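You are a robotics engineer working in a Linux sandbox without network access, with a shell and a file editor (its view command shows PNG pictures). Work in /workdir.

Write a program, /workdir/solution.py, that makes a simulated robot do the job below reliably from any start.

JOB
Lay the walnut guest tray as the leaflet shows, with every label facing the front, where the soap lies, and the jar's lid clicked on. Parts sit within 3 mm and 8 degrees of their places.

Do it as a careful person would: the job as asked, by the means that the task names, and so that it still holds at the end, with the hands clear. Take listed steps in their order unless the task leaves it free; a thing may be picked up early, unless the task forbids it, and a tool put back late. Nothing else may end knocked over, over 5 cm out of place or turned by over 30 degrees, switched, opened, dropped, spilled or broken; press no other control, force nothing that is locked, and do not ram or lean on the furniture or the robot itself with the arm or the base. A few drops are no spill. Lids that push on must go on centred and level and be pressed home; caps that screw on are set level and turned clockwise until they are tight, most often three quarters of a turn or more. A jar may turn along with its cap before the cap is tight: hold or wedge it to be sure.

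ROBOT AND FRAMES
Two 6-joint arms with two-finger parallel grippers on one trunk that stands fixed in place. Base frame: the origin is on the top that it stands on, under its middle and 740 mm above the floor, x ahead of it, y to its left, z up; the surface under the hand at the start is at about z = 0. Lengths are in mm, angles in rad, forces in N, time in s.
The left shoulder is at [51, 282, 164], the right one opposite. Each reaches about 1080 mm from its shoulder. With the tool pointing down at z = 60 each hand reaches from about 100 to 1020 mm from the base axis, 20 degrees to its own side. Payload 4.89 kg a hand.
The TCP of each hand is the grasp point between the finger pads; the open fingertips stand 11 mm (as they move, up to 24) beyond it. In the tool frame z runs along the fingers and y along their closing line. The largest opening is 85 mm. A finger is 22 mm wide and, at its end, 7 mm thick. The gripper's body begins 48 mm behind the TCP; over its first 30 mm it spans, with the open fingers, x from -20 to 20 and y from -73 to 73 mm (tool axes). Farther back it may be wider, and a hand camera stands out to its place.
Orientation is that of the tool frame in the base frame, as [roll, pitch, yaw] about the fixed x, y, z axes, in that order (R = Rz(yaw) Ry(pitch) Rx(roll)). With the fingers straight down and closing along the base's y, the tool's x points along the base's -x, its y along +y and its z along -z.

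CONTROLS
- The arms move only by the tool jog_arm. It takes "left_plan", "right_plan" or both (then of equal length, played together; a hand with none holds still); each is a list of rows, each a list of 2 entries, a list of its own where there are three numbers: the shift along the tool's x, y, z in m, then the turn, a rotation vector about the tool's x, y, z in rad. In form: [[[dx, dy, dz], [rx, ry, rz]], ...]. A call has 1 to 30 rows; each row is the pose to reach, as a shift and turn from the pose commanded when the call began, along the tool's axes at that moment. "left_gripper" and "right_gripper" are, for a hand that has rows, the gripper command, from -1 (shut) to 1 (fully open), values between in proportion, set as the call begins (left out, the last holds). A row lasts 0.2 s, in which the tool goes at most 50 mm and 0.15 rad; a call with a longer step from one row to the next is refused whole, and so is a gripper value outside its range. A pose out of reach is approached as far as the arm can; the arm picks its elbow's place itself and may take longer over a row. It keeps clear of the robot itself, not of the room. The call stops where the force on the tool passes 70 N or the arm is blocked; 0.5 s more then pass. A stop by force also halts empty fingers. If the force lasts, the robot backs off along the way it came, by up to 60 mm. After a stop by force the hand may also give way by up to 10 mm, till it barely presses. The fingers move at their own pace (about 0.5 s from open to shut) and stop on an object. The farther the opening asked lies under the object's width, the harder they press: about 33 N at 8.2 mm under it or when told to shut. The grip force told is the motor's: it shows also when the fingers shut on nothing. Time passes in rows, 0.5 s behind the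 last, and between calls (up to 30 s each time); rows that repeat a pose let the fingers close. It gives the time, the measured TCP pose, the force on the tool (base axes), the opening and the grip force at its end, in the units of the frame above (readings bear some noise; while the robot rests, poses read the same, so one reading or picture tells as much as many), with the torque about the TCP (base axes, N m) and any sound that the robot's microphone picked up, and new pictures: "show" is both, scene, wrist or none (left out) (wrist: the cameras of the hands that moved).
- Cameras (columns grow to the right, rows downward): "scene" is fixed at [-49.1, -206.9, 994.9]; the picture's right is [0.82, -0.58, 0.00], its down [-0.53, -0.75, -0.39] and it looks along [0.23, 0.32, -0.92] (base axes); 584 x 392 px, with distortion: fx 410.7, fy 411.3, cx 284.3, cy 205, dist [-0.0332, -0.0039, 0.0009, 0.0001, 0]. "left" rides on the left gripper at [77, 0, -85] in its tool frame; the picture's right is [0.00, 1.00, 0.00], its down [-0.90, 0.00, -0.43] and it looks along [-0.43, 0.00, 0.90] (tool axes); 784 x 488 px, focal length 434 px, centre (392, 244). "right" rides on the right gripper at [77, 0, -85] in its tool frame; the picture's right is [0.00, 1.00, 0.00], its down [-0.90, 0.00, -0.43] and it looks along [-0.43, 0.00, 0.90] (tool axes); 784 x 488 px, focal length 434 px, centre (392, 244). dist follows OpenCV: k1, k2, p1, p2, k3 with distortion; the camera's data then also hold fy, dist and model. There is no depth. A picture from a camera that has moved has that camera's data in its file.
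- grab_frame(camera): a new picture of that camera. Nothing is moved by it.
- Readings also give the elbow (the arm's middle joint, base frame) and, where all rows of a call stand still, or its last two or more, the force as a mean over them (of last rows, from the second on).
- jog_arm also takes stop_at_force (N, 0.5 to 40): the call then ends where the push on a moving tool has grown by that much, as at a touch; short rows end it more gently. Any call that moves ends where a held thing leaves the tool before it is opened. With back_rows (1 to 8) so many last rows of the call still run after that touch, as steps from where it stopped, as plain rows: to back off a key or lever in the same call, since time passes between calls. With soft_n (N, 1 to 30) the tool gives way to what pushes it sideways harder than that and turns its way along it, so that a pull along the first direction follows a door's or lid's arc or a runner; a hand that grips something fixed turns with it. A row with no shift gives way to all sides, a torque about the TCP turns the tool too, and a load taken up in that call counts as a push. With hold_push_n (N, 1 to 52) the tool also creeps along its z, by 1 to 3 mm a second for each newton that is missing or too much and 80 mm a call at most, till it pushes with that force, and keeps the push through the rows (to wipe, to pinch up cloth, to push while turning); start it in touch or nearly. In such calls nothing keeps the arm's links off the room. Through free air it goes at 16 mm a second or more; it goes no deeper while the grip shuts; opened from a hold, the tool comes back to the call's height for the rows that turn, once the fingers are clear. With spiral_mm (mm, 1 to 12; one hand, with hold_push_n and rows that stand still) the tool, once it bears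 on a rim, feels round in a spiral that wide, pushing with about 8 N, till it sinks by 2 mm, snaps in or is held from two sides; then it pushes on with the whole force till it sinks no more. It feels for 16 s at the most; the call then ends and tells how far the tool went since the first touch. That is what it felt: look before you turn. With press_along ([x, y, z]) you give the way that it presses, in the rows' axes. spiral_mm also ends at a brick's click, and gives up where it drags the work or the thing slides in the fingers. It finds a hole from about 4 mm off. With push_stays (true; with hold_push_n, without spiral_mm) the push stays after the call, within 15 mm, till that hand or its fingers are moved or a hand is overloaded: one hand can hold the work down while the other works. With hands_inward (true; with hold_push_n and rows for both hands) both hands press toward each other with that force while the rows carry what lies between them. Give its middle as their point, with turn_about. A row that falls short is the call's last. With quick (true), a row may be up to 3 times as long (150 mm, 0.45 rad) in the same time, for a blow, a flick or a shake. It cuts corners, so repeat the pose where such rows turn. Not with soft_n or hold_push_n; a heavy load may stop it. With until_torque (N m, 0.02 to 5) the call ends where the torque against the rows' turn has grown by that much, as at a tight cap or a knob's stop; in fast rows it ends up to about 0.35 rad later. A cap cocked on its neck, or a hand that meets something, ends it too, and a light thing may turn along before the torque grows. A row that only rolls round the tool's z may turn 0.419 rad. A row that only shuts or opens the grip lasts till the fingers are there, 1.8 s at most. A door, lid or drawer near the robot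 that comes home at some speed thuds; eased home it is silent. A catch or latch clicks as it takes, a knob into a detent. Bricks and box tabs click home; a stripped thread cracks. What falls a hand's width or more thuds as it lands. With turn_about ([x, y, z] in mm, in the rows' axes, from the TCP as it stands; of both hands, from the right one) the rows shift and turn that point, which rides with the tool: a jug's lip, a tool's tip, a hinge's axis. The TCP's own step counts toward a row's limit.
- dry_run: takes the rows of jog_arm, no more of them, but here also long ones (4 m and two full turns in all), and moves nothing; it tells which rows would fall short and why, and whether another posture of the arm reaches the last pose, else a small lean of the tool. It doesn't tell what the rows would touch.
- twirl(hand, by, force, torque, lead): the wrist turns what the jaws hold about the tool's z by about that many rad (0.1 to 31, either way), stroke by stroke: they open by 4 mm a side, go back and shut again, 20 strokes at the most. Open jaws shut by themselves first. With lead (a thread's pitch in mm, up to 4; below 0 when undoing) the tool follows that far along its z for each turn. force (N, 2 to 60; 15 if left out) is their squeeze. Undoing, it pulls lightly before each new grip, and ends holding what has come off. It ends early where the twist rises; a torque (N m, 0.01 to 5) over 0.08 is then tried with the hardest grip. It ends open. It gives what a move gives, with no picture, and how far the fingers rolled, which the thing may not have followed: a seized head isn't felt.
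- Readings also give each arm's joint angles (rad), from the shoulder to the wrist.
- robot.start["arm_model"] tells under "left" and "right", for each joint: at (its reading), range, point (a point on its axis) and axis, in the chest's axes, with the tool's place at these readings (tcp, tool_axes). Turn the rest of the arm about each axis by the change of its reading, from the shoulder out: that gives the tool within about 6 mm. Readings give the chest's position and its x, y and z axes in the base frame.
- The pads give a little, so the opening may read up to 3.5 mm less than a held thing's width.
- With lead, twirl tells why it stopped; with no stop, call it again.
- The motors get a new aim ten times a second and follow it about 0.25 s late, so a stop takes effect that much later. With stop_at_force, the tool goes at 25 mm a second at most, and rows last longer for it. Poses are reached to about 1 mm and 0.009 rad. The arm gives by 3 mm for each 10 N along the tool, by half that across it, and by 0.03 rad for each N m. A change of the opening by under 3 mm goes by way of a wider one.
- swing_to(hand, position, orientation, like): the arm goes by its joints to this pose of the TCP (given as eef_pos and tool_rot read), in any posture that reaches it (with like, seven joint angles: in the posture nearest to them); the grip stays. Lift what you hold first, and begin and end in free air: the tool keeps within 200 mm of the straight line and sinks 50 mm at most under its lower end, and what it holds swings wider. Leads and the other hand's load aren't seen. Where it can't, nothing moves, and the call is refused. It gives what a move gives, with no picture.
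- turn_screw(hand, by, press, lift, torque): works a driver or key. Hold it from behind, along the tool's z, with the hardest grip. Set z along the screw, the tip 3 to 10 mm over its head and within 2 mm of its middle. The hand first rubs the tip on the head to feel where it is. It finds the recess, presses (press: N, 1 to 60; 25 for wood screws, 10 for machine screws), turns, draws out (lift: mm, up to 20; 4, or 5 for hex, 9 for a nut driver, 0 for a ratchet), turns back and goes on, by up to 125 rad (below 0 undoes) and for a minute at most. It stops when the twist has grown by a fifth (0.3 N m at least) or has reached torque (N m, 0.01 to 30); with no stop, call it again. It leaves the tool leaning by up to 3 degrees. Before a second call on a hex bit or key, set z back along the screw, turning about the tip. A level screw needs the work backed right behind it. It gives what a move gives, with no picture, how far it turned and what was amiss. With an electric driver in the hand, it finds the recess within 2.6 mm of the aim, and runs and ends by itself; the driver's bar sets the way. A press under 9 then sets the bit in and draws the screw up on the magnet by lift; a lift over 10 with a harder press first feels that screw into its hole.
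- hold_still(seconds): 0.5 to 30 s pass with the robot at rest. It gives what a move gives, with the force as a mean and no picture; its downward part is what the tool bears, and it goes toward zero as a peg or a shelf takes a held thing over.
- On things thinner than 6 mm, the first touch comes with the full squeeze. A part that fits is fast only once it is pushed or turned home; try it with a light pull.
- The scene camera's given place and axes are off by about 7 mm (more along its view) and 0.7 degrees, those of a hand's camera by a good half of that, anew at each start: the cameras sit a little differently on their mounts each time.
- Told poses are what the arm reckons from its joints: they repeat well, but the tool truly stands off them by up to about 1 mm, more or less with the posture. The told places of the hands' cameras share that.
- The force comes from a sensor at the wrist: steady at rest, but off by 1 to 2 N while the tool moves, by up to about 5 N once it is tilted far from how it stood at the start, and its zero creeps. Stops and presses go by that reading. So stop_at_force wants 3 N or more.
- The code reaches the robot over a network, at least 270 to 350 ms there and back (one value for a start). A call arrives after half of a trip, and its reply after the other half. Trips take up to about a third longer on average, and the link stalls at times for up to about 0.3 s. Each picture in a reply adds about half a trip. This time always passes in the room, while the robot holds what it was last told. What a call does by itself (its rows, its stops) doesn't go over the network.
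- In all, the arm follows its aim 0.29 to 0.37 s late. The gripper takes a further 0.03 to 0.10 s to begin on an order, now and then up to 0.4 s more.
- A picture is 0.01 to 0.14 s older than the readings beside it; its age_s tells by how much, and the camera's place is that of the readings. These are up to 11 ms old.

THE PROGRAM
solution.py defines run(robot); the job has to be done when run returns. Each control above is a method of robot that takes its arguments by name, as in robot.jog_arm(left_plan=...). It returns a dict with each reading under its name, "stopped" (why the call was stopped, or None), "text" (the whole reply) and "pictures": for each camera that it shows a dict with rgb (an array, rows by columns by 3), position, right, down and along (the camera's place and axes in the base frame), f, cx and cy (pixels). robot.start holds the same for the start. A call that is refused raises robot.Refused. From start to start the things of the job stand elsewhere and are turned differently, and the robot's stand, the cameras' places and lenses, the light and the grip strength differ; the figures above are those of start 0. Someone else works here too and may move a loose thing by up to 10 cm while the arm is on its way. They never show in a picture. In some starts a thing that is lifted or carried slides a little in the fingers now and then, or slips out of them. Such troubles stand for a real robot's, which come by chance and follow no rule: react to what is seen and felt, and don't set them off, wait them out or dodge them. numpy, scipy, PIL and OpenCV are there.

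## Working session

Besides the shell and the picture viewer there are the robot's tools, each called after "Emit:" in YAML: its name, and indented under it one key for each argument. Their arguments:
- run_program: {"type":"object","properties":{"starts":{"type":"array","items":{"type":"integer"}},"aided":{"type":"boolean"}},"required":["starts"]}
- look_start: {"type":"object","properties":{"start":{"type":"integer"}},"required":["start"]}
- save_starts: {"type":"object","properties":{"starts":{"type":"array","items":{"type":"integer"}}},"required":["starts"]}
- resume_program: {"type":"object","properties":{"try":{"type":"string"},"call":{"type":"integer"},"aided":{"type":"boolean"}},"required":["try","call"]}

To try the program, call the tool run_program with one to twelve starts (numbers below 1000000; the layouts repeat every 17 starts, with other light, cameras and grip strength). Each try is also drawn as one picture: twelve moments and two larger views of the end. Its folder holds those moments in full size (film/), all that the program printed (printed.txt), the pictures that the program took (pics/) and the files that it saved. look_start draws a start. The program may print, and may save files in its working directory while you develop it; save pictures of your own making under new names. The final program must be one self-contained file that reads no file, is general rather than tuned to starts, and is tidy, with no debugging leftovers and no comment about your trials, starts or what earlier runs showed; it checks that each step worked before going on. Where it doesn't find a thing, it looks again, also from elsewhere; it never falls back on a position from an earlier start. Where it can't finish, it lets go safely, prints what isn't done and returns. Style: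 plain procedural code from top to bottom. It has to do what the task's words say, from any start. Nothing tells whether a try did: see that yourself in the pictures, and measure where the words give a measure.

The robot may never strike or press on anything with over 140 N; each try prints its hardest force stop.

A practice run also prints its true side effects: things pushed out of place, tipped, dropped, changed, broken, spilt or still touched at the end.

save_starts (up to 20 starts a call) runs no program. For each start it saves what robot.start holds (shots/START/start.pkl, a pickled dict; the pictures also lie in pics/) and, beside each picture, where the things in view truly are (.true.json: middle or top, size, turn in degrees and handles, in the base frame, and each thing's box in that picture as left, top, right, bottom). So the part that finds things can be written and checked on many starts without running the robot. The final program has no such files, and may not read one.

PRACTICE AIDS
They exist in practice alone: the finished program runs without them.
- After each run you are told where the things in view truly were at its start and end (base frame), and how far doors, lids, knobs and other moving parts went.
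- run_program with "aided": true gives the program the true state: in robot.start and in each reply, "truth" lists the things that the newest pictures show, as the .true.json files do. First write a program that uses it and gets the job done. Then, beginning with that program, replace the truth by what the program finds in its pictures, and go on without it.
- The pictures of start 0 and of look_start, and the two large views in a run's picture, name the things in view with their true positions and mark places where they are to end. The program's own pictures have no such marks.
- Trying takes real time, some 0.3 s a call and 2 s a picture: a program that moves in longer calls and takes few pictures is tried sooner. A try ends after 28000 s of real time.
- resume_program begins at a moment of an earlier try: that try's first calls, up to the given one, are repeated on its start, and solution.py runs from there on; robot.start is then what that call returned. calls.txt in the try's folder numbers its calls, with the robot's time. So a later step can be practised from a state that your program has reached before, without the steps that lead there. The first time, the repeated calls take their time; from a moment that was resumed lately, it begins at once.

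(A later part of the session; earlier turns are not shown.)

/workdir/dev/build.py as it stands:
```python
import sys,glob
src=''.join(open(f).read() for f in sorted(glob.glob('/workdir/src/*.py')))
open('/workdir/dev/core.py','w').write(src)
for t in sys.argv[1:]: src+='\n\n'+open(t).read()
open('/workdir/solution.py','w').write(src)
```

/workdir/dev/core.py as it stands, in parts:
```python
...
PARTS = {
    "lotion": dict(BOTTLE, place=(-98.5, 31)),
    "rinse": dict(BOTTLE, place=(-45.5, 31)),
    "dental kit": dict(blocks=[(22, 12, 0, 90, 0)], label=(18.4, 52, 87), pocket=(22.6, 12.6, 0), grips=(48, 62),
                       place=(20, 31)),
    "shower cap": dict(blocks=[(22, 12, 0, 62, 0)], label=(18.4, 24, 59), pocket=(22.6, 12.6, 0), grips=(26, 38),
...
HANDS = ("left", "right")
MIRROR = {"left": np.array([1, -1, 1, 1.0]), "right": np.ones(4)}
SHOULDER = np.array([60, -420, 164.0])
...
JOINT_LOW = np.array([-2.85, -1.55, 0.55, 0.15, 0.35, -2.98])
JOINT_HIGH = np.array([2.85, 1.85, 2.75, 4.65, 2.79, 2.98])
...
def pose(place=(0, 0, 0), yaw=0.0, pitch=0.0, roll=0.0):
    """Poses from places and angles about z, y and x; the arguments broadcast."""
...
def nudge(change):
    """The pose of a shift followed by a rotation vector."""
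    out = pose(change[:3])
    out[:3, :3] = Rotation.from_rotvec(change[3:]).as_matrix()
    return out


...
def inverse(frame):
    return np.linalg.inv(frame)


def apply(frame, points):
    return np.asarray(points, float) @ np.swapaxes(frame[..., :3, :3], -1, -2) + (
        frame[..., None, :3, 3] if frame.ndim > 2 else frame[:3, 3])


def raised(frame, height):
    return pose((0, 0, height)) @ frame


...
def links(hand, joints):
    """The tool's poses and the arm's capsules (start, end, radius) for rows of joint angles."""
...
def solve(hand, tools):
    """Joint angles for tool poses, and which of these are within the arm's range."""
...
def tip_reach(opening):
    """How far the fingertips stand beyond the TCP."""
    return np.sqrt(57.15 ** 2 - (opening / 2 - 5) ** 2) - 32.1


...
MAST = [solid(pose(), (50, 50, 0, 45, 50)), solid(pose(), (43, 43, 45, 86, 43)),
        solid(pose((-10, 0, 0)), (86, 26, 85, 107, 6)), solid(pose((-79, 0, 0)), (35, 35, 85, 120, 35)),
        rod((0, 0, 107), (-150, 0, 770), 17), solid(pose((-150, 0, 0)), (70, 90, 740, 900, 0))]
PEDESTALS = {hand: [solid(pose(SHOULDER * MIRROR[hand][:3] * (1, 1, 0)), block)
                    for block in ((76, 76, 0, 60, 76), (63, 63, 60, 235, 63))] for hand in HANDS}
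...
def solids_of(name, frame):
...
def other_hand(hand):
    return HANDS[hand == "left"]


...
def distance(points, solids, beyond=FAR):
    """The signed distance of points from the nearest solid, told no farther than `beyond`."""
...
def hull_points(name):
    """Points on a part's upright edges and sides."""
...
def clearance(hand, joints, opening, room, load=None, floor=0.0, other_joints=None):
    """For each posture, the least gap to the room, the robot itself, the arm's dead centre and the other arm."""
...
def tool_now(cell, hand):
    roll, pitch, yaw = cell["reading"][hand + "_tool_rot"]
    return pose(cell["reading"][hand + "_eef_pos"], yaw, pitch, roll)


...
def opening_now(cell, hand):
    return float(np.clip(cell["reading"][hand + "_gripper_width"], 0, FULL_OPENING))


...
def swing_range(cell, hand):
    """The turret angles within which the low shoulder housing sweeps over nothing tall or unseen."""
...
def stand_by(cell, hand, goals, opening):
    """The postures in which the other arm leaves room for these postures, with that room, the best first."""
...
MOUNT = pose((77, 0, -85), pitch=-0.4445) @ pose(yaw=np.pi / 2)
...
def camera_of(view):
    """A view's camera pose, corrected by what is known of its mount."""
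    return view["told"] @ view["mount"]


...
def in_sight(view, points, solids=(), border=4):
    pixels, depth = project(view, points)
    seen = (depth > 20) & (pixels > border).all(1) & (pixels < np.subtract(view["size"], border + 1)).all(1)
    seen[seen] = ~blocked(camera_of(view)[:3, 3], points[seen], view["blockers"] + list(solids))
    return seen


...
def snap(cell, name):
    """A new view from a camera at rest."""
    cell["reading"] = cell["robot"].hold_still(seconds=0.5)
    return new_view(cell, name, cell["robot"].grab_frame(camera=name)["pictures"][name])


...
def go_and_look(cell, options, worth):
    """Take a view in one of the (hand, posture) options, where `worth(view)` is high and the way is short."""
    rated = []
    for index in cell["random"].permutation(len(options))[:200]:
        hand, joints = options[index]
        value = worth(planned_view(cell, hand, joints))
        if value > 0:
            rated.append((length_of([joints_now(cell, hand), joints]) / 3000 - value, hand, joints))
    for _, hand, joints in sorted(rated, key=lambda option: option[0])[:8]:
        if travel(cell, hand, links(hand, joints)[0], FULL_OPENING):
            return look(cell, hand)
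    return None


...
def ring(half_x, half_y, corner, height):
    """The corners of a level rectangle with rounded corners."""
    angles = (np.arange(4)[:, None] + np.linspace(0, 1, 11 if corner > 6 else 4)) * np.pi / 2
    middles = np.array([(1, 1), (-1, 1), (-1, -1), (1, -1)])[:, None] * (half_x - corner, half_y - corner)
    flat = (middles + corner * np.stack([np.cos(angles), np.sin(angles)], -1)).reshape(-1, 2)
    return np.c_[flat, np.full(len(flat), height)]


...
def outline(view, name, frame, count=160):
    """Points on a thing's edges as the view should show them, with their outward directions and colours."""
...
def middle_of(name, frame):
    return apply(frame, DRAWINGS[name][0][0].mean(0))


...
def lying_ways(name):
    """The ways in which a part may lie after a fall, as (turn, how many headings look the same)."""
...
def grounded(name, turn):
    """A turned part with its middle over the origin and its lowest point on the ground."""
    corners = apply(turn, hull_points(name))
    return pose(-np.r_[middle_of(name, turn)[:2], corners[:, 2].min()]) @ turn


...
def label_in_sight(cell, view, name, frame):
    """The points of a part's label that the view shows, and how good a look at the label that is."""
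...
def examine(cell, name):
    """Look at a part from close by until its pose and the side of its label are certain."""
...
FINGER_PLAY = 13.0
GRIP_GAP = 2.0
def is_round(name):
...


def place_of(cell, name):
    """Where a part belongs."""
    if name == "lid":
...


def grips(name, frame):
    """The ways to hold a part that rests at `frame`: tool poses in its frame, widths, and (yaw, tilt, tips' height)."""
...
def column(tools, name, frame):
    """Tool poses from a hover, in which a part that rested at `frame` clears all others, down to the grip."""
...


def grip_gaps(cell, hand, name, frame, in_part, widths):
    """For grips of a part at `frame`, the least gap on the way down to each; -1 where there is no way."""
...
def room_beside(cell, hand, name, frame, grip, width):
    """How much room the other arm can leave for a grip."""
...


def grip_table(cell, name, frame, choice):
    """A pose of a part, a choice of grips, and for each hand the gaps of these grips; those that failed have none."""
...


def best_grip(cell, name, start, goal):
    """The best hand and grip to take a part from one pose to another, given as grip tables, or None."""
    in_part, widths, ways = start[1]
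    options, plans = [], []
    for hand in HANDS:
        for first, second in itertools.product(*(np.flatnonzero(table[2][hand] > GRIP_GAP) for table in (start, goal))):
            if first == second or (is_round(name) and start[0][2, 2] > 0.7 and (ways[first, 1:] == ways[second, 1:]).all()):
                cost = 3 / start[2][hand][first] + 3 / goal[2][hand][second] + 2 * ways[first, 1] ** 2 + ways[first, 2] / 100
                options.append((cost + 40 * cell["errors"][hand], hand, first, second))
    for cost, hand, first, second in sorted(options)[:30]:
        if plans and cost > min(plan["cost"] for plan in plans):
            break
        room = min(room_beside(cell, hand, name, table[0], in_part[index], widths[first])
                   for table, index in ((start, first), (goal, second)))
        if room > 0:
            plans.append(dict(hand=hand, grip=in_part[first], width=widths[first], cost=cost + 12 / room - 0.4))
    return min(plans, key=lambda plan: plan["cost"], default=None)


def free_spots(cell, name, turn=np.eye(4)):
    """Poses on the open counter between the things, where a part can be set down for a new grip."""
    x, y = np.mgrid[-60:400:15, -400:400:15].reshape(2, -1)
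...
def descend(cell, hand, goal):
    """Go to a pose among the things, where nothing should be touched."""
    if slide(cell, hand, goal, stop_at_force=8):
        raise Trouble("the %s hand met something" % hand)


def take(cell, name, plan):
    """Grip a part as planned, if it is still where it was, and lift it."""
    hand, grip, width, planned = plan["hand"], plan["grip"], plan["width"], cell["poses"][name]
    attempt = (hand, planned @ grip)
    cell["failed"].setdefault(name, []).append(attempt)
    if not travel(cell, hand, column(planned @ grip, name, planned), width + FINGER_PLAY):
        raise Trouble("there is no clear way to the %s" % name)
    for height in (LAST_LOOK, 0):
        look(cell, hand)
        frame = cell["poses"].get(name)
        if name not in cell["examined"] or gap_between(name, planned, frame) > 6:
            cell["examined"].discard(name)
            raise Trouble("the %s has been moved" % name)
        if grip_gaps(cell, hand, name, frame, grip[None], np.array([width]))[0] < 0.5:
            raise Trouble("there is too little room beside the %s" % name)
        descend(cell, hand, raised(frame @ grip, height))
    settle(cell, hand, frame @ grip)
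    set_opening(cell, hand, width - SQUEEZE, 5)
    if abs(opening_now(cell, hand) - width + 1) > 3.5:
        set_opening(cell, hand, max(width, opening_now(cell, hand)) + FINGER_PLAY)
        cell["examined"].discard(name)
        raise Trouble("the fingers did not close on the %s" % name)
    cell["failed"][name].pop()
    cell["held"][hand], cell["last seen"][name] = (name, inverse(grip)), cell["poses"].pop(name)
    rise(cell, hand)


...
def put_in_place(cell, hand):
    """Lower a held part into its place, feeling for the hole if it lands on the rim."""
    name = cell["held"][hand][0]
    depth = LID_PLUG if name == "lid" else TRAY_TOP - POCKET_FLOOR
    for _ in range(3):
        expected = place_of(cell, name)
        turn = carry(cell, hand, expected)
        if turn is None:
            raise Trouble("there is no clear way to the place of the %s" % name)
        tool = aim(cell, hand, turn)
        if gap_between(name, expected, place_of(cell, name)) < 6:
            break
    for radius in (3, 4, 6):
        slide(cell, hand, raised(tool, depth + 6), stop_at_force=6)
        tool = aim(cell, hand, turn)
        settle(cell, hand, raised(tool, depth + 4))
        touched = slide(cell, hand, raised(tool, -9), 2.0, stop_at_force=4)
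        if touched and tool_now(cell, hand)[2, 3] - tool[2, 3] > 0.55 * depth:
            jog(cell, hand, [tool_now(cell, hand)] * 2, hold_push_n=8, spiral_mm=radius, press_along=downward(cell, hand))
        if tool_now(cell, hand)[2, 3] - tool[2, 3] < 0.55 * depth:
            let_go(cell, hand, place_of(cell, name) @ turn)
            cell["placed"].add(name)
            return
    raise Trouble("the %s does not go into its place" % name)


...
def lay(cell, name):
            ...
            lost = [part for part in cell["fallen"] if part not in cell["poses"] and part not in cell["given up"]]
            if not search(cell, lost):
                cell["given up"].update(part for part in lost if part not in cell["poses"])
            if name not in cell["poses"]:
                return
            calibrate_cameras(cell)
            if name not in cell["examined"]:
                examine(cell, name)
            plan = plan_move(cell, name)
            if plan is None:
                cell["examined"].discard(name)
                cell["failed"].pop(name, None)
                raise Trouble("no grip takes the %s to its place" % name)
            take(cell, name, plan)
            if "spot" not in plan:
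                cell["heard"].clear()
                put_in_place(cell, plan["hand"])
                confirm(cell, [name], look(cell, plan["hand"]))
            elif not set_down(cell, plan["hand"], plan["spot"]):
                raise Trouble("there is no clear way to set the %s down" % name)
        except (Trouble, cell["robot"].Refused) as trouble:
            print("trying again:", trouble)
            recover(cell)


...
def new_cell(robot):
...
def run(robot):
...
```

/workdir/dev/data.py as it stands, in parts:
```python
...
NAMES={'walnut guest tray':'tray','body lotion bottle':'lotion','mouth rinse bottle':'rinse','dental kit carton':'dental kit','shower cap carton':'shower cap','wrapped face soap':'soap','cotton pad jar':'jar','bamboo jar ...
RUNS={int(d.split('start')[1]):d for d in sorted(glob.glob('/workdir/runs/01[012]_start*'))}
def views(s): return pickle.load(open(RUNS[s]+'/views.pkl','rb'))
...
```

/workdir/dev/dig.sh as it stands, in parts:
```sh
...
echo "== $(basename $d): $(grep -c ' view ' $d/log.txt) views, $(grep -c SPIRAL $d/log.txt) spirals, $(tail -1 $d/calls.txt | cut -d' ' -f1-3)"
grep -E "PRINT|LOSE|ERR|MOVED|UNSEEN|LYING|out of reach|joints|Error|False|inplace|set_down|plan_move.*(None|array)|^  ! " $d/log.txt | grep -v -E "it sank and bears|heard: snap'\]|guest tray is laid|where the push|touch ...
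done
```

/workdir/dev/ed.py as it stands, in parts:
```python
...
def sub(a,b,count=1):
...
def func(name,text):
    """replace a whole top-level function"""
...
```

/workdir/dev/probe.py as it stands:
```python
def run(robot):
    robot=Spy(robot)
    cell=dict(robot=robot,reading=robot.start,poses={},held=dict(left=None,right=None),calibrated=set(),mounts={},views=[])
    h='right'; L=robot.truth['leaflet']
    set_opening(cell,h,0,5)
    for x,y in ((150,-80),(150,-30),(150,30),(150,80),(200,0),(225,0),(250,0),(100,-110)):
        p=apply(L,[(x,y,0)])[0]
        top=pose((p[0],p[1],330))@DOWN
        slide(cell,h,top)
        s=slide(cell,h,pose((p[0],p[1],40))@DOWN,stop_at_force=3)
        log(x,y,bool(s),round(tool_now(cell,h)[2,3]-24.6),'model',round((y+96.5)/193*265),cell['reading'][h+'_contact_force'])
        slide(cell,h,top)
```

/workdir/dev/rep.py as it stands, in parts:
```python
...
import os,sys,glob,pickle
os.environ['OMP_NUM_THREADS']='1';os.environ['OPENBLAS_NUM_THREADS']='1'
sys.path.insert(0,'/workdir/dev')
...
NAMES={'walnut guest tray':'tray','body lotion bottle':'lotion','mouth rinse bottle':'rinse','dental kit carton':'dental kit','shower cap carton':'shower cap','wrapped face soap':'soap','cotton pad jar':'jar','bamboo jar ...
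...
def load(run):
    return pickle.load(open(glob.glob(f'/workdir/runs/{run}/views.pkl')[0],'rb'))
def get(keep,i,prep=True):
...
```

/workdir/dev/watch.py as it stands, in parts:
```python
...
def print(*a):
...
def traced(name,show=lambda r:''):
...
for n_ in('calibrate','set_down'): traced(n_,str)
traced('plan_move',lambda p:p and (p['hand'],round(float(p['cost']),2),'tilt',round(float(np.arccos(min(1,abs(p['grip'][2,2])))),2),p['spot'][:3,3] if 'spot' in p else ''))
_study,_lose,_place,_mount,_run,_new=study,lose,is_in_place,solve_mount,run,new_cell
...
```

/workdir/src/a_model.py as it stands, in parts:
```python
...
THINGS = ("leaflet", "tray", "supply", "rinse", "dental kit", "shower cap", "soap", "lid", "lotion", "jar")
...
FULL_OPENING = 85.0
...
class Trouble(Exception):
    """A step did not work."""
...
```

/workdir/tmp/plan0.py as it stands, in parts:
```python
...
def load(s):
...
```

View /workdir/runs/009_start5/film.png

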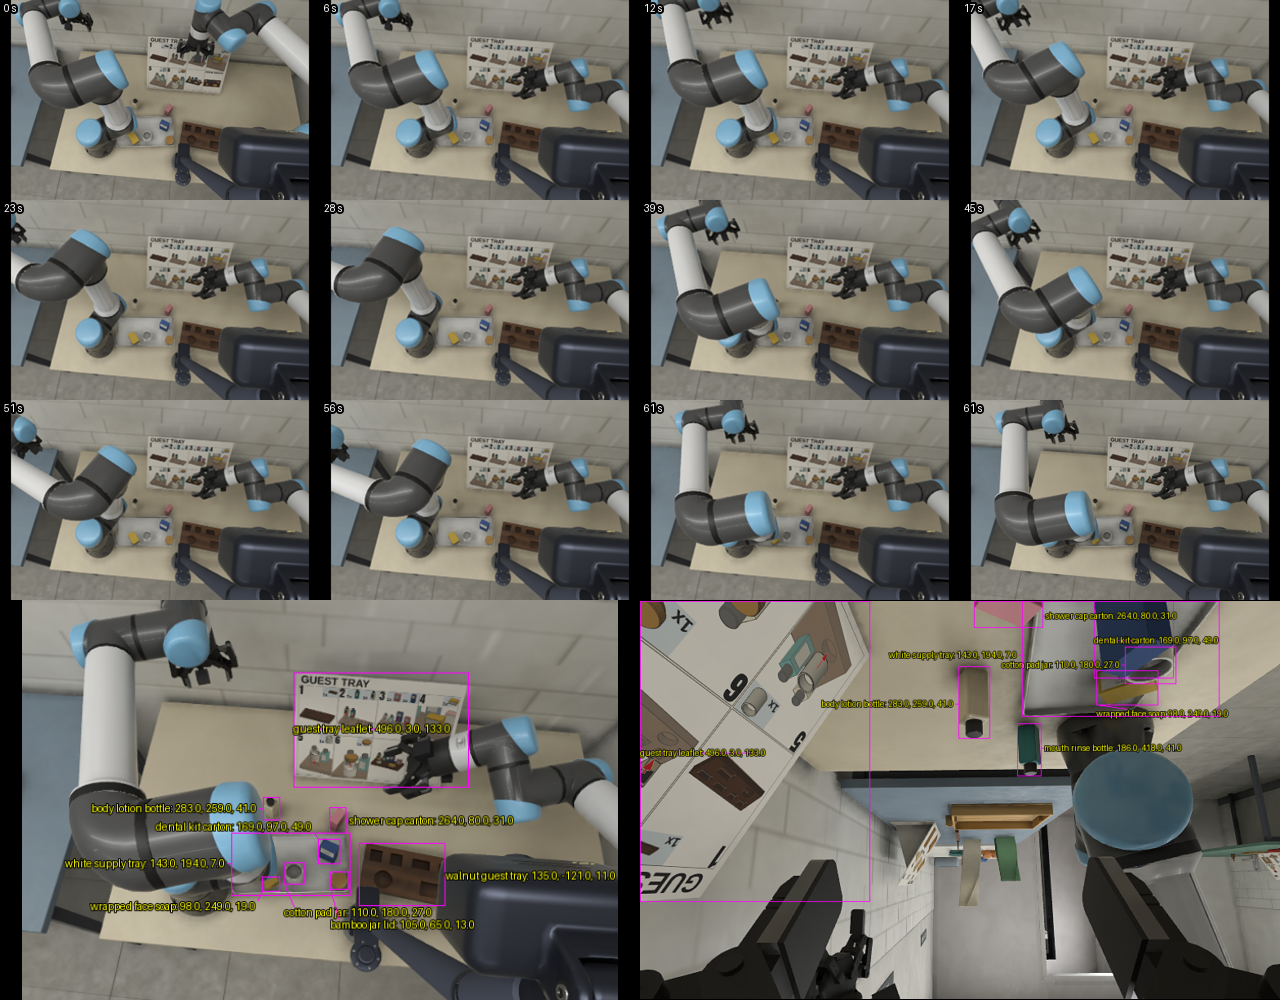

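```bash
cd /workdir; grep -E "plan_move|PRINT|set_down|LOSE" runs/020_start3/log.txt | sed 's/^ *//' | cut -c1-130 | tail -32 | uniq -c -w 22; python - <<'E'
import json,pickle,sys
sys.path.insert(0,'/workdir/dev')
import numpy as np
for s in (0,17,3,20,12,29,46,63):
    T={}
    for c in ('scene','left','right'):
        j=json.load(open(f'/workdir/shots/{s}/pics/000_{c}.true.json'))
        for t in (j['things'] if isinstance(j,dict) else j): T[t['name']]=t
    st=pickle.load(open(f'/workdir/shots/{s}/start.pkl','rb'))
    print(s,[(n[:5],T[n]['centre'][:2],T[n]['yaw']) for n in ('walnut guest tray','mouth rinse bottle','shower cap carton') if n in T],st['left_joint angles'][0],st['right_joint angles'][0])
E
cat tmp/plan0.py | head -40
```

```text
      1 plan_move soap -> None | call 230 clock 810.5 cpu 4
      1 PRINT trying again: no grip takes the soap to its place
      1 plan_move soap -> None | call 243 clock 847.5 cpu 4
      1 PRINT trying again: no grip takes the soap to its place
      1 plan_move soap -> None | call 249 clock 864.4 cpu 4
      1 PRINT trying again: no grip takes the soap to its place
      1 plan_move soap -> None | call 262 clock 900.1 cpu 4
      1 PRINT trying again: no grip takes the soap to its place
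      1 plan_move soap -> None | call 269 clock 918.7 cpu 4
      1 PRINT trying again: no grip takes the soap to its place
      1 plan_move soap -> None | call 276 clock 940.5 cpu 4
      1 PRINT trying again: no grip takes the soap to its place
      1 plan_move soap -> None | call 283 clock 960.8 cpu 4
      1 PRINT trying again: no grip takes the soap to its place
      1 plan_move soap -> None | call 289 clock 979.6 cpu 3
      1 PRINT trying again: no grip takes the soap to its place
      1 plan_move soap -> None | call 302 clock 1014.7 cpu 3
      1 PRINT trying again: no grip takes the soap to its place
      1 plan_move soap -> None | call 312 clock 1040.1 cpu 4
      1 PRINT trying again: no grip takes the soap to its place
      1 plan_move jar -> ('right', 0.77, 'tilt', 0.0, '') | call 319 clock 1057.7 cpu 0
      1 plan_move lid -> ('right', 1.24, 'tilt', 0.0, '') | call 353 clock 1122.4 cpu 0
      1 plan_move lotion -> ('right', 1.05, 'tilt', 0.0, '') | call 414 clock 1265.7 cpu 0
      1 LOSE lotion [-18.97 264.44 114.93]
      1 PRINT trying again: the lotion slipped out of the fingers
      1 plan_move lotion -> ('right', 1.25, 'tilt', 0.3, '') | call 437 clock 1316.0 cpu 0
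      1 plan_move soap -> ('right', 1.94, 'tilt', 0.0, array([345., 230.,   0.])) | call 487 clock 1434.5 cpu 1
      1 view 118  r ['set_down'] so held[ 0.2 -0.7  0.4]
      1 view 119  r ['set_down'] so
      1 set_down right -> True | call 510 clock 1485.8 cpu 0
      1 plan_move soap -> ('left', 0.98, 'tilt', 0.0, '') | call 510 clock 1485.8 cpu 0
      1 PRINT The guest tray is laid.
0 [('walnu', [152.0, -145.0], -83.0), ('mouth', [315.0, -14.0], -77.0), ('showe', [285.0, 152.0], -109.0)] 0.066 0.141
17 [('walnu', [152.0, -145.0], -83.0), ('mouth', [315.0, -14.0], -77.0), ('showe', [285.0, 152.0], -109.0)] 0.014 0.225
3 [('walnu', [167.0, -161.0], -92.0), ('mouth', [369.0, 212.0], 126.0), ('showe', [330.0, 334.0], -89.0)] -0.3 0.576
20 [('walnu', [167.0, -161.0], -92.0), ('mouth', [369.0, 212.0], 126.0), ('showe', [330.0, 334.0], -89.0)] -0.199 0.363
12 [('walnu', [168.0, 119.0], 84.0), ('mouth', [43.0, 164.0], -16.0), ('showe', [-3.0, -211.0], 0.0)] 0.016 0.209
29 [('walnu', [168.0, 119.0], 84.0), ('mouth', [43.0, 164.0], -16.0), ('showe', [-3.0, -211.0], 0.0)] -0.021 0.178
46 [('walnu', [168.0, 119.0], 84.0), ('mouth', [43.0, 164.0], -16.0), ('showe', [-3.0, -211.0], 0.0)] -0.049 0.218
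63 [('walnu', [168.0, 119.0], 84.0), ('mouth', [43.0, 164.0], -16.0), ('showe', [-3.0, -211.0], 0.0)] 0.042 0.166
import sys; sys.path.insert(0,'dev')
from core import *
import pickle,json,glob,time
np.set_printoptions(suppress=True,precision=2,linewidth=170)
NAMES={'walnut guest tray':'tray','body lotion bottle':'lotion','mouth rinse bottle':'rinse','dental kit carton':'dental kit','shower cap carton':'shower cap','wrapped face soap':'soap','cotton pad jar':'jar','bamboo jar lid':'lid','guest tray leaflet':'leaflet','white supply tray':'supply'}
def load(s):
    st=pickle.load(open(f'shots/{s}/start.pkl','rb'))
    d={}
    for x in glob.glob(f'shots/{s}/pics/*.true.json'):
        for t in json.load(open(x))['things']: d[NAMES[t['name']]]=pose((*t['centre'][:2],t['foot_top_z'][0]),np.radians(t['yaw']))
    if s==5: d['rinse']=pose((175,367,0),.3)
    if s==3: d['dental kit']=pose((220,400,0),.3)
    return dict(stood=[f[:2,3] for f in d.values()],reading=st,poses=d,unseen=np.zeros((0,3)),held=dict(left=None,right=None))
if __name__=='__main__':
  for s in range(17):
    cell=load(s); out=[]; t=time.time()
    for n in PARTS:
        if n not in cell['poses']: out.append(n+'?'); continue
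        goal=cell['poses']['tray']@pose(PARTS[n]['place'])
        p=plan_move(cell,n)
        out.append(n[:3]+':'+('NONE' if p is None else f"{p['hand'][0]}{np.arccos(-p['grip'][2,2]-1e-9):.1f}/{p['cost']:.1f}{p['spot'][:2,3].astype(int) if 'spot' in p else ''}"))
        cell['poses'][n]=goal
    print(s,*out,round(time.time()-t,1))
```

```bash
cd /workdir; cat > tmp/lay.py <<'E'
import sys,json; sys.path.insert(0,'dev')
from rep import *
L={}
for s in map(int,os.listdir('shots')):
    d=L.setdefault(s%17,{})
    for x in glob.glob(f'shots/{s}/pics/*.true.json'):
        for t in json.load(open(x))['things']: d[NAMES[t['name']]]=(*t['centre'][:2],t['foot_top_z'][0],t['yaw'])
for r in sorted(glob.glob('runs/01[012]_start*')):
    d=L[int(r.split('start')[1])]
    if len(d)<10:
        for v in pickle.load(open(r+'/views.pkl','rb')):
            for t in v['truth']: d.setdefault(NAMES[t['name']],(*t['centre'][:2],t['foot_top_z'][0],t['yaw']))
for s in sorted(L): print(s,' '.join(n[:2]+str(tuple(int(x) for x in np.delete(L[s][n],2))).replace(' ','') if n in L[s] else n+'?' for n in THINGS))
pickle.dump(L,open('tmp/layouts.pkl','wb'))
E
python tmp/lay.py; python - <<'E'
import pickle,os,numpy as np
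for s in sorted(map(int,os.listdir('/workdir/shots')),key=lambda s:s%17):
    st=pickle.load(open(f'/workdir/shots/{s}/start.pkl','rb')); print(s,np.round([st['left_joint angles'][0],st['right_joint angles'][0]],1),end=' ')
E
```

```text
0 le(481,19,-92) tr(152,-145,-83) su(160,190,-90) ri(315,-14,-77) de(-41,235,-16) sh(285,152,-109) so(124,285,-90) li(127,74,79) lo(300,330,166) ja(126,180,-90)
1 le(486,30,-92) tr(132,-162,-82) su(160,190,-90) ri(293,-40,-67) de(317,41,129) sh(288,116,26) so(124,285,-90) li(126,90,-90) lo(33,263,6) ja(126,180,-90)
2 le(491,-28,-88) tr(191,-200,-93) su(170,167,-102) ri(212,77,-12) de(379,384,-52) sh(126,7,164) so(153,267,-102) li(101,93,-151) lo(288,246,55) ja(134,164,-102)
3 le(408,-105,-107) tr(167,-161,-92) su(159,187,-90) ri(369,212,126) de(211,377,-164) sh(330,334,-89) so(141,260,-107) li(126,86,-90) lo(-20,264,-84) ja(125,176,-90)
4 le(470,25,-81) tr(135,-176,-79) su(160,140,-90) ri(301,-141,-173) de(-31,111,-120) sh(282,21,6) so(122,199,-53) li(126,40,-90) lo(298,137,16) ja(125,103,0)
5 le(496,3,-90) tr(135,-121,-97) su(143,194,-84) ri(175,367,97) de(169,97,-112) sh(264,80,150) so(98,249,37) li(105,65,141) lo(283,259,156) ja(110,180,-84)
6 le(478,-81,-98) tr(175,-166,-32) su(159,174,-94) ri(371,243,-155) de(312,160,19) sh(214,198,171) so(129,271,-94) li(118,77,-94) lo(-54,203,-66) ja(124,167,-94)
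7 le(472,-100,-97) tr(178,-223,141) su(160,190,-90) ri(281,51,-62) de(-26,259,113) sh(323,225,-5) so(143,293,109) li(133,108,-131) lo(59,194,143) ja(126,180,-90)
8 le(461,-105,-82) tr(143,-151,-96) su(143,168,-89) ri(270,-51,-22) de(249,136,10) sh(359,211,105) so(105,262,-89) li(111,67,-89) lo(-35,142,-158) ja(109,157,-89)
9 le(509,-53,-89) tr(205,-193,-10) su(169,186,-92) ri(209,215,166) de(50,173,112) sh(181,-38,-117) so(136,282,-92) li(140,103,94) lo(380,258,142) ja(134,177,-92)
10 le(497,-126,-91) tr(128,-107,-89) su(160,190,-90) ri(356,88,143) de(-37,108,49) sh(283,-123,89) so(124,285,-90) li(126,90,-90) lo(28,127,-35) ja(109,198,153)
11 le(478,-62,-81) tr(150,-143,-85) su(248,186,-87) ri(258,-30,164) de(-7,298,38) sh(272,370,31) so(212,243,-88) li(212,71,37) lo(87,98,-6) ja(217,145,-173)
12 le(-166,-57,91) tr(168,119,84) su(140,-190,90) ri(43,164,-16) de(334,-273,-83) sh(-3,-211,0) so(176,-285,90) li(174,-90,90) lo(90,-117,2) ja(155,-177,87)
13 le(421,-149,-94) tr(108,-180,-85) su(160,140,-90) ri(385,114,-121) de(15,116,156) sh(221,-136,107) so(124,235,-90) li(126,40,-90) lo(309,302,177) ja(134,119,-10)
14 le(390,-93,-92) tr(150,-167,-85) su(164,176,-88) ri(273,395,5) de(306,160,-152) sh(36,116,1) so(124,269,-88) li(116,66,-17) lo(175,234,-160) ja(126,149,110)
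15 le(493,-49,-95) tr(153,-187,77) su(156,186,-89) ri(197,150,83) de(307,119,-58) sh(385,231,154) so(137,294,-126) li(124,85,-89) lo(-26,114,-140) ja(122,175,-89)
16 le(446,-118,-79) tr(143,-154,-92) su(160,190,-90) ri(268,-123,121) de(-34,232,128) sh(215,378,-135) so(124,285,-90) li(143,113,111) lo(371,245,159) ja(138,196,68)
17 [0.  0.2] 0 [0.1 0.1] 18 [-0.4  0. ] 1 [-0.4  0. ] 2 [0.3 0. ] 19 [ 0.3 -0.3] 3 [-0.3  0.6] 20 [-0.2  0.4] 21 [ 0.5 -0.3] 4 [ 0.6 -0.6] 5 [-0.5  0.7] 22 [-0.5  0.6] 23 [-0.3  0.5] 6 [-0.3  0.4] 24 [0.1 0.2] 7 [0.  0.3] 8 [ 0. -0.] 25 [0.2 0.2] 26 [0.1 0. ] 9 [0.1 0.1] 27 [0.1 0.1] 10 [0.2 0.2] 11 [-0.1  0. ] 28 [-0.1  0. ] 46 [-0.   0.2] 63 [0.  0.2] 80 [0.1 0.1] 29 [-0.   0.2] 97 [0.1 0.2] 12 [0.  0.2] 13 [ 0.5 -0.2] 30 [ 0.4 -0.2] 14 [-0.5  0.6] 31 [-0.4  0.5] 15 [-0.   0.4] 32 [-0.1  0.3] 16 [-0.   0.2] 
```

```bash
cd /workdir; cat > dev/sim.py <<'E'
"""Kinematic stand-in for the robot: tests searching and planning without pictures."""
import os,sys,pickle,time,traceback,builtins
os.environ['OMP_NUM_THREADS']='1';os.environ['OPENBLAS_NUM_THREADS']='1'
sys.path.insert(0,'/workdir/dev')
import core as C
from core import *
np.set_printoptions(suppress=True,precision=2,linewidth=170)
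L=pickle.load(open('/workdir/tmp/layouts.pkl','rb'))
def layout(s):
    T={n:pose(p[:3],np.radians(p[3])) for n,p in L[s%17].items()}
    st=pickle.load(open(f'/workdir/shots/{s%17}/start.pkl','rb'))
    q={h:np.delete(st[h+'_joint angles'],2) for h in HANDS}
    if s<1000: return T,q,st
    r=np.random.default_rng(s); flip=-1 if s%17==12 else 1
    loose=['rinse','dental kit','shower cap','lotion']
    for n in loose: T.pop(n)
    for n in ('tray','leaflet'): 
        for _ in range(50):
            f=pose(np.r_[r.normal(size=2)*12,0])@T[n]@pose(yaw=r.normal()*.08)
            c=apply(f,ring(128,61,0,5)) if n=='tray' else apply(f,[(-210,-96,5),(210,-96,5),(0,-96,5)])
            if distance(c,[x for m in T if m!=n and m in('tray','leaflet','supply') for x in solids_of(m,T[m])]+MAST+PEDESTALS['left']+PEDESTALS['right']).min()>8: T[n]=f; break
    for n in ('soap','jar','lid'):
        f=pose(np.r_[r.normal(size=2)*8,0])@T[n]@pose(yaw=r.uniform(-3.2,3.2)*(r.random()<.5))
        if distance(apply(f,hull_points(n)+(0,0,1)),[x for m in T if m!=n for x in solids_of(m,T[m])]).min()>.5: T[n]=f
    for n in loose:
        while True:
            p=np.array([r.uniform(-55,385),r.uniform(-140,400)*flip,0.]); 
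            if flip<0: p[0]=min(p[0],340)
            local=apply(inverse(T['supply']),p); on=(np.abs(local[:2])<(150,80)).all(); p[2]=4*on
            f=pose(p,r.uniform(-3.2,3.2)); pts=apply(f,hull_points(n)+(0,0,1))
            near=lambda names,d: distance(pts,[x for m in names if m in T for x in solids_of(m,T[m])],80).min()<d
            if near(PARTS,25) or near(['tray'],20) or near(['supply'],.5 if on else 8) or near(['leaflet'],35): continue
            if distance(pts,MAST+PEDESTALS['left']+PEDESTALS['right']).min()<35: continue
            if min(distance(apply(pose(SHOULDER,yaw=q[h][0]),[(0,138,0)])*MIRROR[h][:3],solids_of(n,f),200).min() for h in HANDS)<92: continue
            T[n]=f; break
    return T,q,st
class Refused(Exception): pass
class Robot:
    Refused=Refused
    def __init__(s,T,q,st):
        s.T=T; s.tool={h:links(h,q[h])[0][0] for h in HANDS}; s.w=dict.fromkeys(HANDS,85.); s.held=dict.fromkeys(HANDS); s.n=0; s.clock=0; s.views=0; s.worst=99; s.notes=[]; s.order=[]
        s.scene={**st['pictures']['scene'],'rgb':np.zeros((392,584,3),np.uint8)}; s.t0=time.process_time(); s.hook=None
        s.start=s.reply()|{'pictures':{'scene':s.scene}}
    def reply(s,stopped=None,text=''):
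        s.n+=1
        if s.n>1500: raise RuntimeError('cap')
        o=dict(stopped=stopped,text=text,clock=s.clock+time.process_time()-s.t0)
        for h in HANDS:
            o[h+'_eef_pos']=s.tool[h][:3,3].tolist(); o[h+'_tool_rot']=Rotation.from_matrix(s.tool[h][:3,:3]).as_euler('xyz').tolist(); o[h+'_gripper_width']=s.w[h]
            o[h+'_contact_force']=[0,0,0]; o[h+'_joint angles']=np.insert(solve(h,s.tool[h])[0][0],2,0).tolist()
        return o
    def hold_still(s,seconds): s.clock+=seconds; return s.reply()
    def grab_frame(s,camera):
        s.views+=1
        if camera=='scene': return s.reply()|{'pictures':{'scene':s.scene}}
        c=s.tool[camera]@MOUNT
        return s.reply()|{'pictures':{camera:dict(rgb=np.zeros((488,784,3),np.uint8),right=c[:3,0],down=c[:3,1],along=c[:3,2],position=c[:3,3],f=434,cx=392,cy=244)}}
    def floor(s,n,f):
        m=middle_of(n,f)
        if n=='lid' and np.linalg.norm(m[:2]-s.T['jar'][:2,3])<5: return s.T['jar'][2,3]+39
        if (np.abs(apply(inverse(s.T['tray']),m)[:2])<(128,61)).all(): return 6
        return 4*(np.abs(apply(inverse(s.T['supply']),m)[:2])<(150,80)).all()
    def jog_arm(s,**k):
        h='left' if 'left_plan' in k else 'right'; o=s.tool[h]; text=''; stopped=None
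        if h+'_gripper' in k:
            w=(k[h+'_gripper']+1)*42.5
            if s.held[h] and w>s.w[h]:
                n=s.held[h][0]; s.held[h]=None
                if s.floor(n,s.T[n])>5: s.order.append(n)
            if not s.held[h]:
                for n in PARTS:
                    if distance(apply(o,[(0,0,tip_reach(w)-8)]),solids_of(n,s.T[n])).min()<0:
                        ih=inverse(o)@s.T[n]; width=2*PARTS[n]['blocks'][0][int(abs(ih[1,1])>.7)]
                        if w<width and s.w[h]>width: s.held[h]=(n,ih); w=width-1
            s.w[h]=w
        rows=np.array([o@nudge(np.r_[np.multiply(a,1000),b]) for a,b in k[h+'_plan']]); s.clock+=.2*len(rows)+.9
        st=inverse(np.concatenate([o[None],rows[:-1]]))@rows
        if np.linalg.norm(st[:,:3,3],axis=1).max()>50 or Rotation.from_matrix(st[:,:3,:3]).magnitude().max()>.15: s.notes.append('REFUSED'); raise Refused('row')
        J,ok=solve(h,rows)
        if not ok.all() and not ((J>JOINT_LOW-.07)&(J<JOINT_HIGH+.07)).all(): s.notes.append('limit')
        room=[x for n,f in s.T.items() if not(s.held[h] and s.held[h][0]==n) for x in solids_of(n,f)]
        if 'stop_at_force' not in k and 'hold_push_n' not in k:
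            g=clearance(h,J,s.w[h],room,None,0,solve(other_hand(h),s.tool[other_hand(h)])[0][0]).min()
            if g<-3 and len(rows)>5: s.notes.append(f'gap{g:.0f}')
        if 'hold_push_n' in k: text='heard: snap'*('spiral_mm' not in k)
        for t in rows:
            if s.held[h]:
                n,ih=s.held[h]; f=t@ih; low=apply(f,hull_points(n))[:,2].min()-s.floor(n,f)
                if low<-.5 and 'stop_at_force' in k: t=raised(t,-low); stopped='touch'
                s.T[n]=t@ih
            s.tool[h]=t
            if stopped: break
        if s.hook: text,stopped=s.hook(s,h,k) or (text,stopped)
        return s.reply(stopped,text)
def patch(R):
    def true_hiders(n): return [x for m,f in R.T.items() if m!=n for x in solids_of(m,f)]
    def share(view,n,f,hid):
        p,o,_=outline(view,n,f,40)
        return in_sight(view,p+o,hid).mean() if len(p) else 0
    def near(n,f): return np.linalg.norm(middle_of(n,f)-middle_of(n,R.T[n]))
    def sighting(view,n):
        seen=share(view,n,R.T[n],true_hiders(n)); return dict(frame=R.T[n],fitted=R.T[n],seen=seen,merit=1,shown=seen>.45,missing=False)
    def refine(cell,view,n,f,depths,reach):
        return sighting(view,n) if near(n,f)<reach+3 else dict(frame=f,fitted=f,seen=1,merit=0,shown=False,missing=True)
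    def find(cell,view,n,depths):
        if n in PARTS and view['camera']=='scene' and n in('lotion','soap'): return None
        if n in PARTS and view['camera']!='scene' and np.linalg.norm(camera_of(view)[:3,3]-R.T[n][:3,3])>700: return None
        if R.T[n][2,2]<.9 and n not in cell['fallen']: return None
        x=sighting(view,n); return x if x['shown'] else None
    def label_evidence(cell,views,n,f):
        w=sum(label_in_sight(cell,v,n,f)[1] for v in views); return (1 if f[:3,1]@R.T[n][:3,1]>.9 else -1)*w/max(w,.8)
    def follow_held(cell,view,h): view['shown'][cell['held'][h][0]]={}
    C.prepare=lambda c,v:None; C.depth_picture=lambda v,s:0; C.refine=refine; C.find=find; C.label_evidence=label_evidence; C.follow_held=follow_held
    C.fit=lambda views,n,f,*a,**k: R.T[n] if near(n,f)<8 and n not in('jar','lid') else f
    C.judge=lambda view,n,f,hid:(share(view,n,f,hid),)+((1,1) if near(n,f)<3 else (0,0))
    C.solve_mount=lambda cell,views,n:(np.eye(4),R.T[n],np.zeros(len(views)))
    C.print=lambda *a:R.notes.append(' '.join(map(str,a)).replace('trying again: ',''))
_plan=C.plan_move
def one(s,verbose=False,hook=None):
    R=Robot(*layout(s)); R.hook=hook; patch(R); plans=[]
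    def plan(cell,n,*a,**k):
        t=time.process_time(); p=_plan(cell,n,*a,**k); t=time.process_time()-t
        plans.append(n[:2]+':'+('NONE' if p is None else f"{p['hand'][0]}{p['cost']:.1f}{'s' if 'spot' in p else ''}")+(f'({t:.0f}s)' if t>5 else '')); return p
    C.plan_move=plan
    try: C.run(R)
    except Exception as e: R.notes.append(traceback.format_exc()[-600:])
    import itertools
    sq=lambda l:[k+(f'*{n}' if n>1 else '') for k,g in itertools.groupby(l) for n in [len(list(g))]]
    o=[n for i,n in enumerate(R.order) if n not in R.order[:i]]
    return f"{s} {'ok' if o==list(PARTS) else 'ORDER '+''.join(n[:2] for n in R.order)} calls {R.n} views {R.views} cpu {time.process_time()-R.t0:.0f} "+' '.join(sq(plans))[:200]+' | '+'; '.join(sq([n for n in R.notes if 'is laid' not in n]))[:600 if verbose else 200]
if __name__=='__main__':
    from multiprocessing import Pool
    for r in Pool(2).imap(one,eval(sys.argv[1])): builtins.print(r,flush=True)
E
python dev/build.py dev/watch.py; time timeout 560 python dev/sim.py "range(17)"
```

```text
0 ok calls 298 views 71 cpu 39 lo:r0.7 ri:r0.7 de:r0.9 sh:l0.8 so:r2.3s so:r1.1 ja:r0.7 li:r1.4 | 
1 ok calls 309 views 73 cpu 36 lo:r0.9 ri:r0.8 de:l0.8 sh:l0.8 so:r2.2s so:l1.0 ja:r0.8 li:r1.2 | 
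2 ok calls 282 views 65 cpu 32 lo:r0.8 ri:r0.8 de:l0.8 sh:l0.8 so:r2.1s so:l1.0 ja:r0.7 li:l1.3 | 
real	9m20.010s
user	0m0.249s
sys	0m0.036s
```

```bash
cd /workdir; ps -eo pid,etime,pcpu,cmd | grep -E "sim.py|python" | grep -v grep | cut -c1-140
```

```text
(no output)
```

```bash
cd /workdir; cat > tmp/p3.py <<'E'
import sys; sys.path.insert(0,'dev')
from sim import *
s=int(sys.argv[1])
R=Robot(*layout(s)); patch(R); cell=new_cell(R)
cell['poses']=dict(R.T); cell['doubts']=dict.fromkeys(R.T,1.5); cell['unseen']=np.zeros((0,3)); cell['floor']=100; cell['stood']=[f[:2,3] for f in R.T.values()]
cell['errors']=dict.fromkeys(cell['errors'],.004)
for n in PARTS:
    t=time.process_time()
    print(n,'swing',[np.round(swing_range(cell,h),2) for h in HANDS])
    f=cell['poses'][n]; ch=grips(n,f); tb=grip_table(cell,n,f,ch)
    for h in HANDS:
        idx=np.flatnonzero(tb[2][h]>GRIP_GAP)[:40]
        rooms=[room_beside(cell,h,n,f,ch[0][i],ch[1][i]) for i in idx]
        print('  ',h,len(idx),'best gap',tb[2][h].max().round(),'rooms',np.round(sorted(rooms)[::-1][:6]))
    print('   cpu',round(time.process_time()-t,1))
    cell['poses'][n]=place_of(cell,n)
    if n=='soap': break
E
timeout 120 python tmp/p3.py 3
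```

```text
lotion swing [array([-0.74,  0.18]), array([-5.41,  6.56])]
   left 0 best gap -1.0 rooms []
   right 14 best gap 24.0 rooms [0 0 0 0 0 0]
   cpu 0.3
rinse swing [array([-0.74,  4.52]), array([-5.41,  6.56])]
   left 40 best gap 32.0 rooms [30 30 30 30 30 30]
   right 38 best gap 32.0 rooms [30 30 30 30 30 30]
   cpu 0.7
dental kit swing [array([-0.74,  4.52]), array([-5.41,  6.56])]
   left 12 best gap 26.0 rooms [30 30 30 30 30 30]
   right 8 best gap 12.0 rooms [30 30 30 30 30 30]
   cpu 0.3
shower cap swing [array([-6.28,  5.68]), array([-5.41,  6.56])]
   left 36 best gap 32.0 rooms [30 30 30 30 30 30]
   right 28 best gap 32.0 rooms [30 30 30 30 30 30]
   cpu 0.6
soap swing [array([-6.28,  5.68]), array([-5.41,  6.56])]
   left 11 best gap 20.0 rooms [30 30 30 30 30 30]
   right 16 best gap 20.0 rooms [30 30 30 30 30 30]
   cpu 0.5
```

```bash
cd /workdir; python - <<'E'
import sys; sys.path.insert(0,'dev')
from ed import *
func('room_beside','''
def room_beside(cell, hand, name, table, index):
    """How much room the other arm can leave for one grip of a table."""
    if (hand, index) not in table["rooms"]:
        tools = column(table["frame"] @ table["grips"][index], name, table["frame"])
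        options = stand_by(cell, hand, solve(hand, tools)[0], table["widths"][index] + FINGER_PLAY)
        table["rooms"][hand, index] = options[0][0] if options else 0
    return table["rooms"][hand, index]
''')
func('grip_table','''
def grip_table(cell, name, frame, taken_from=None):
    """The grips of a part at `frame`, with their gaps for each hand; those that have failed get none."""
    in_part, widths, ways = grips(name, frame if taken_from is None else taken_from)
    gaps = {hand: grip_gaps(cell, hand, name, frame, in_part, widths) for hand in HANDS}
    for hand, tool in cell["failed"].get(name, []):
        gaps[hand][np.abs((frame @ in_part - tool)[:, :3] * (1, 1, 1, 0.01)).max((1, 2)) < 0.2] = -1
    return dict(frame=frame, grips=in_part, widths=widths, ways=ways, gaps=gaps, rooms={})
''')
func('best_grip','''
def best_grip(cell, name, start, goal):
    """The best hand and grip to take a part from one pose to another, given as grip tables, or None."""
    ways, may_turn = start["ways"], is_round(name) and start["frame"][2, 2] > 0.7 and start is not goal
    pairs = (ways[:, None, 1:] == ways[:, 1:]).all(2) if may_turn else np.eye(len(ways), dtype=bool)
    options, plans = [], []
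    for hand in HANDS:
        gaps = start["gaps"][hand], goal["gaps"][hand]
        for first, second in np.argwhere(pairs & (np.minimum.outer(*gaps) > GRIP_GAP)):
            cost = 3 / gaps[0][first] + 3 / gaps[1][second] + 2 * ways[first, 1] ** 2 + ways[first, 2] / 100
            options.append((cost + 40 * cell["errors"][hand], hand, first, second))
    for cost, hand, first, second in sorted(options):
        if plans and cost > min(plan["cost"] for plan in plans):
            break
        room = room_beside(cell, hand, name, start, first)
        room = room and min(room, room_beside(cell, hand, name, goal, second))
        if room > 0:
            plans.append(dict(name=name, hand=hand, grip=start["grips"][first], width=start["widths"][first],
                              cost=cost + 12 / room - 0.4))
    return min(plans, key=lambda plan: plan["cost"], default=None)
''')
func('plan_move','''
def is_within_reach(cell, name):
    """Whether a part can be gripped both where it is and in its place."""
    tables = (grip_table(cell, name, frame) for frame in (cell["poses"][name], place_of(cell, name)))
    return all(best_grip(cell, name, table, table) for table in tables)


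def plans_to_spots(cell, start, name, turn=np.eye(4)):
    """Plans that take a part from the pose of a grip table to one free spot after another."""
    for spot in free_spots(cell, name, turn):
        plan = best_grip(cell, name, start, grip_table(cell, name, spot, start["frame"]))
        if plan:
            yield dict(plan, spot=spot)


def plan_move(cell, name):
    """A hand and grip that take a part to its place, or else to a spot from which another grip does better."""
    if not is_within_reach(cell, name):
        return None
    frame = cell["poses"][name]
    start, goal = grip_table(cell, name, frame), grip_table(cell, name, place_of(cell, name))
    if frame[2, 2] < -0.7:
        return next(plans_to_spots(cell, start, name, grounded(name, lying_ways(name)[0][0])), None)
    direct = frame[2, 2] > 0.7 and best_grip(cell, name, start, goal)
    if direct and direct["cost"] < 2.4:
        return direct
    plans = [direct] if direct else []
    for first in plans_to_spots(cell, start, name):
        second = best_grip(cell, name, grip_table(cell, name, first["spot"]), goal)
        if second:
            plans.append(dict(first, cost=first["cost"] + second["cost"] + 0.3))
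        if len(plans) > 5:
            break
    return min(plans, key=lambda plan: plan["cost"], default=None)


def supposing(cell, changes):
    """The cell as it would be with some parts elsewhere, or gone where their pose is None."""
    return cell | {"poses": {name: frame for name, frame in (cell["poses"] | changes).items() if frame is not None}}


def plan_clearing(cell, name):
    """A plan that sets aside one of the fewest loose parts that keep the hands from this one, or None."""
    loose = [part for part in PARTS if part != name and part in cell["poses"] and part not in cell["placed"]]
    for group in itertools.chain(*(itertools.combinations(loose, count) for count in (1, 2))):
        gone = dict.fromkeys(group)
        for part in group if is_within_reach(supposing(cell, gone), name) else ():
            for plan in plans_to_spots(cell, grip_table(cell, part, cell["poses"][part]), part):
                if is_within_reach(supposing(cell, gone | {part: plan["spot"]}), name):
                    return plan
    return None
''')
sub('''    for _, hand, joints in sorted(rated, key=lambda option: option[0])[:8]:
''','''    rated.sort(key=lambda option: option[0])
    roomy = ((hand, joints) for _, hand, joints in rated if stand_by(cell, hand, joints[None], FULL_OPENING))
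    for hand, joints in itertools.islice(roomy, 6):
''')
sub('''def take(cell, name, plan):
    """Grip a part as planned, if it is still where it was, and lift it."""
    hand, grip, width, planned = plan["hand"], plan["grip"], plan["width"], cell["poses"][name]
''','''def take(cell, plan):
    """Grip a part as planned, if it is still where it was, and lift it."""
    name, hand, grip, width, planned = plan["name"], plan["hand"], plan["grip"], plan["width"], cell["poses"][plan["name"]]
''')
sub('''            plan = plan_move(cell, name)
            if plan is None:
                cell["examined"].discard(name)
                cell["failed"].pop(name, None)
                raise Trouble("no grip takes the %s to its place" % name)
            take(cell, name, plan)
''','''            plan = plan_move(cell, name) or plan_clearing(cell, name)
            if plan is None:
                if not cell["failed"].pop(name, None):
                    return
                continue
            if plan["name"] not in cell["examined"]:
                examine(cell, plan["name"])
                continue
            take(cell, plan)
''')
sub('''to set the %s down" % name)''','''to set the %s down" % plan["name"])''')
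s=open('dev/watch.py').read()
s=s.replace("traced('plan_move',lambda p:p and (p['hand'],","for n_ in('plan_move','plan_clearing'): traced(n_,lambda p:p and (p['name'],p['hand'],")
open('dev/watch.py','w').write(s)
s=open('dev/sim.py').read()
s=s.replace("if s.n>1500: raise RuntimeError('cap')","if s.n>1200 or time.process_time()-s.t0>200: raise RuntimeError('cap')")
s=s.replace("    C.plan_move=plan\n","    C.plan_move=plan\n    def clear(cell,n):\n        t=time.process_time(); p=_clear(cell,n); plans.append('CLEAR:'+(p['name'][:2] if p else 'NONE')+f'({time.process_time()-t:.0f}s)'); return p\n    C.plan_clearing=clear\n").replace("_plan=C.plan_move\n","_plan=C.plan_move; _clear=C.plan_clearing\n")
s=s.replace("R.notes.append(traceback.format_exc()[-600:])","R.notes.append(traceback.format_exc()[-600:] if str(e)!='cap' else 'CAP')")
s=s.replace("Pool(2).imap(","Pool(2).imap_unordered(")
open('dev/sim.py','w').write(s)
E
python dev/build.py dev/watch.py; time timeout 500 python dev/sim.py "range(3,17)"
```

```text
4 ok calls 287 views 67 cpu 45 lo:r0.8 ri:l0.7 de:l0.8 sh:l0.8 so:r2.0s so:l1.0 ja:r0.8 li:r1.2 | 
5 ok calls 304 views 74 cpu 47 lo:l0.7 ri:l3.8s ri:r0.7 de:l0.8 sh:l0.8 so:r1.5 ja:r0.7 li:l1.5 | 
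6 ok calls 282 views 67 cpu 46 lo:r0.9 ri:l0.7 de:l0.8 sh:r0.8 so:r2.2s so:l1.0 ja:r0.7 li:l1.2 | 
3 ok calls 320 views 75 cpu 179 lo:NONE CLEAR:de(1s) lo:NONE CLEAR:de(1s) lo:r0.9 lo:r1.0*2 lo:r1.1 ri:l0.8 de:l0.8 sh:l0.8 so:r1.9s so:l1.0 ja:r0.7 li:r1.2 | gap-30; the lotion does not show clearly; gap-29; gap-30; there is no clear way to the lotion*3
7 ok calls 297 views 70 cpu 45 lo:r1.0 ri:r1.8 de:r2.3 sh:l0.8 so:r2.1s so:l1.0 ja:r0.8 li:r1.2 | 
9 ok calls 290 views 67 cpu 38 lo:l0.7 ri:r0.7 de:r0.8 sh:r0.8 so:r2.2s so:l1.0 ja:l0.9 li:l1.2 | 
8 ok calls 286 views 68 cpu 43 lo:l0.8 ri:r0.7 de:l0.8 sh:l0.8 so:r2.2s so:l1.0 ja:r0.7 li:l1.2 | 
11 ok calls 274 views 66 cpu 39 lo:r0.8 ri:r0.7 de:r1.4 sh:l1.0 so:l1.1 ja:r0.8 li:r2.2 | 
10 ok calls 290 views 68 cpu 45 lo:l0.9 ri:l0.7 de:l0.9 sh:l0.8 so:r2.2s so:l1.0 ja:r0.8 li:r1.2 | 
12 ok calls 257 views 62 cpu 31 lo:l0.8 ri:r0.9 de:r0.8 sh:l1.0 so:l1.2 ja:l0.7 li:r1.2 | 
13 ORDER lodeshsojaliri calls 287 views 67 cpu 39 lo:r0.7 ri:NONE CLEAR:NONE(1s) de:l0.8 sh:l0.8 so:r2.1s so:l1.1 ja:r0.7 li:r1.2 ri:l1.4 | 
14 ok calls 294 views 68 cpu 43 lo:r0.8 ri:r0.7 de:l1.1 sh:l0.8 so:r2.2s so:l1.0 ja:r0.7 li:r1.9 | 
15 ok calls 271 views 65 cpu 43 lo:l2.0s lo:l0.9 ri:l0.8 de:l0.8 sh:r0.8 so:r1.3 ja:l0.9 li:l1.2 | 
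16 ok calls 318 views 73 cpu 46 lo:r1.0 ri:r0.7 de:r1.7 sh:r2.3s sh:l1.1 so:r2.2s so:l1.0 ja:r0.7 li:r1.2 | gap-116; gap-95; gap-80
real	6m28.749s
user	12m6.247s
sys	0m1.789s
```

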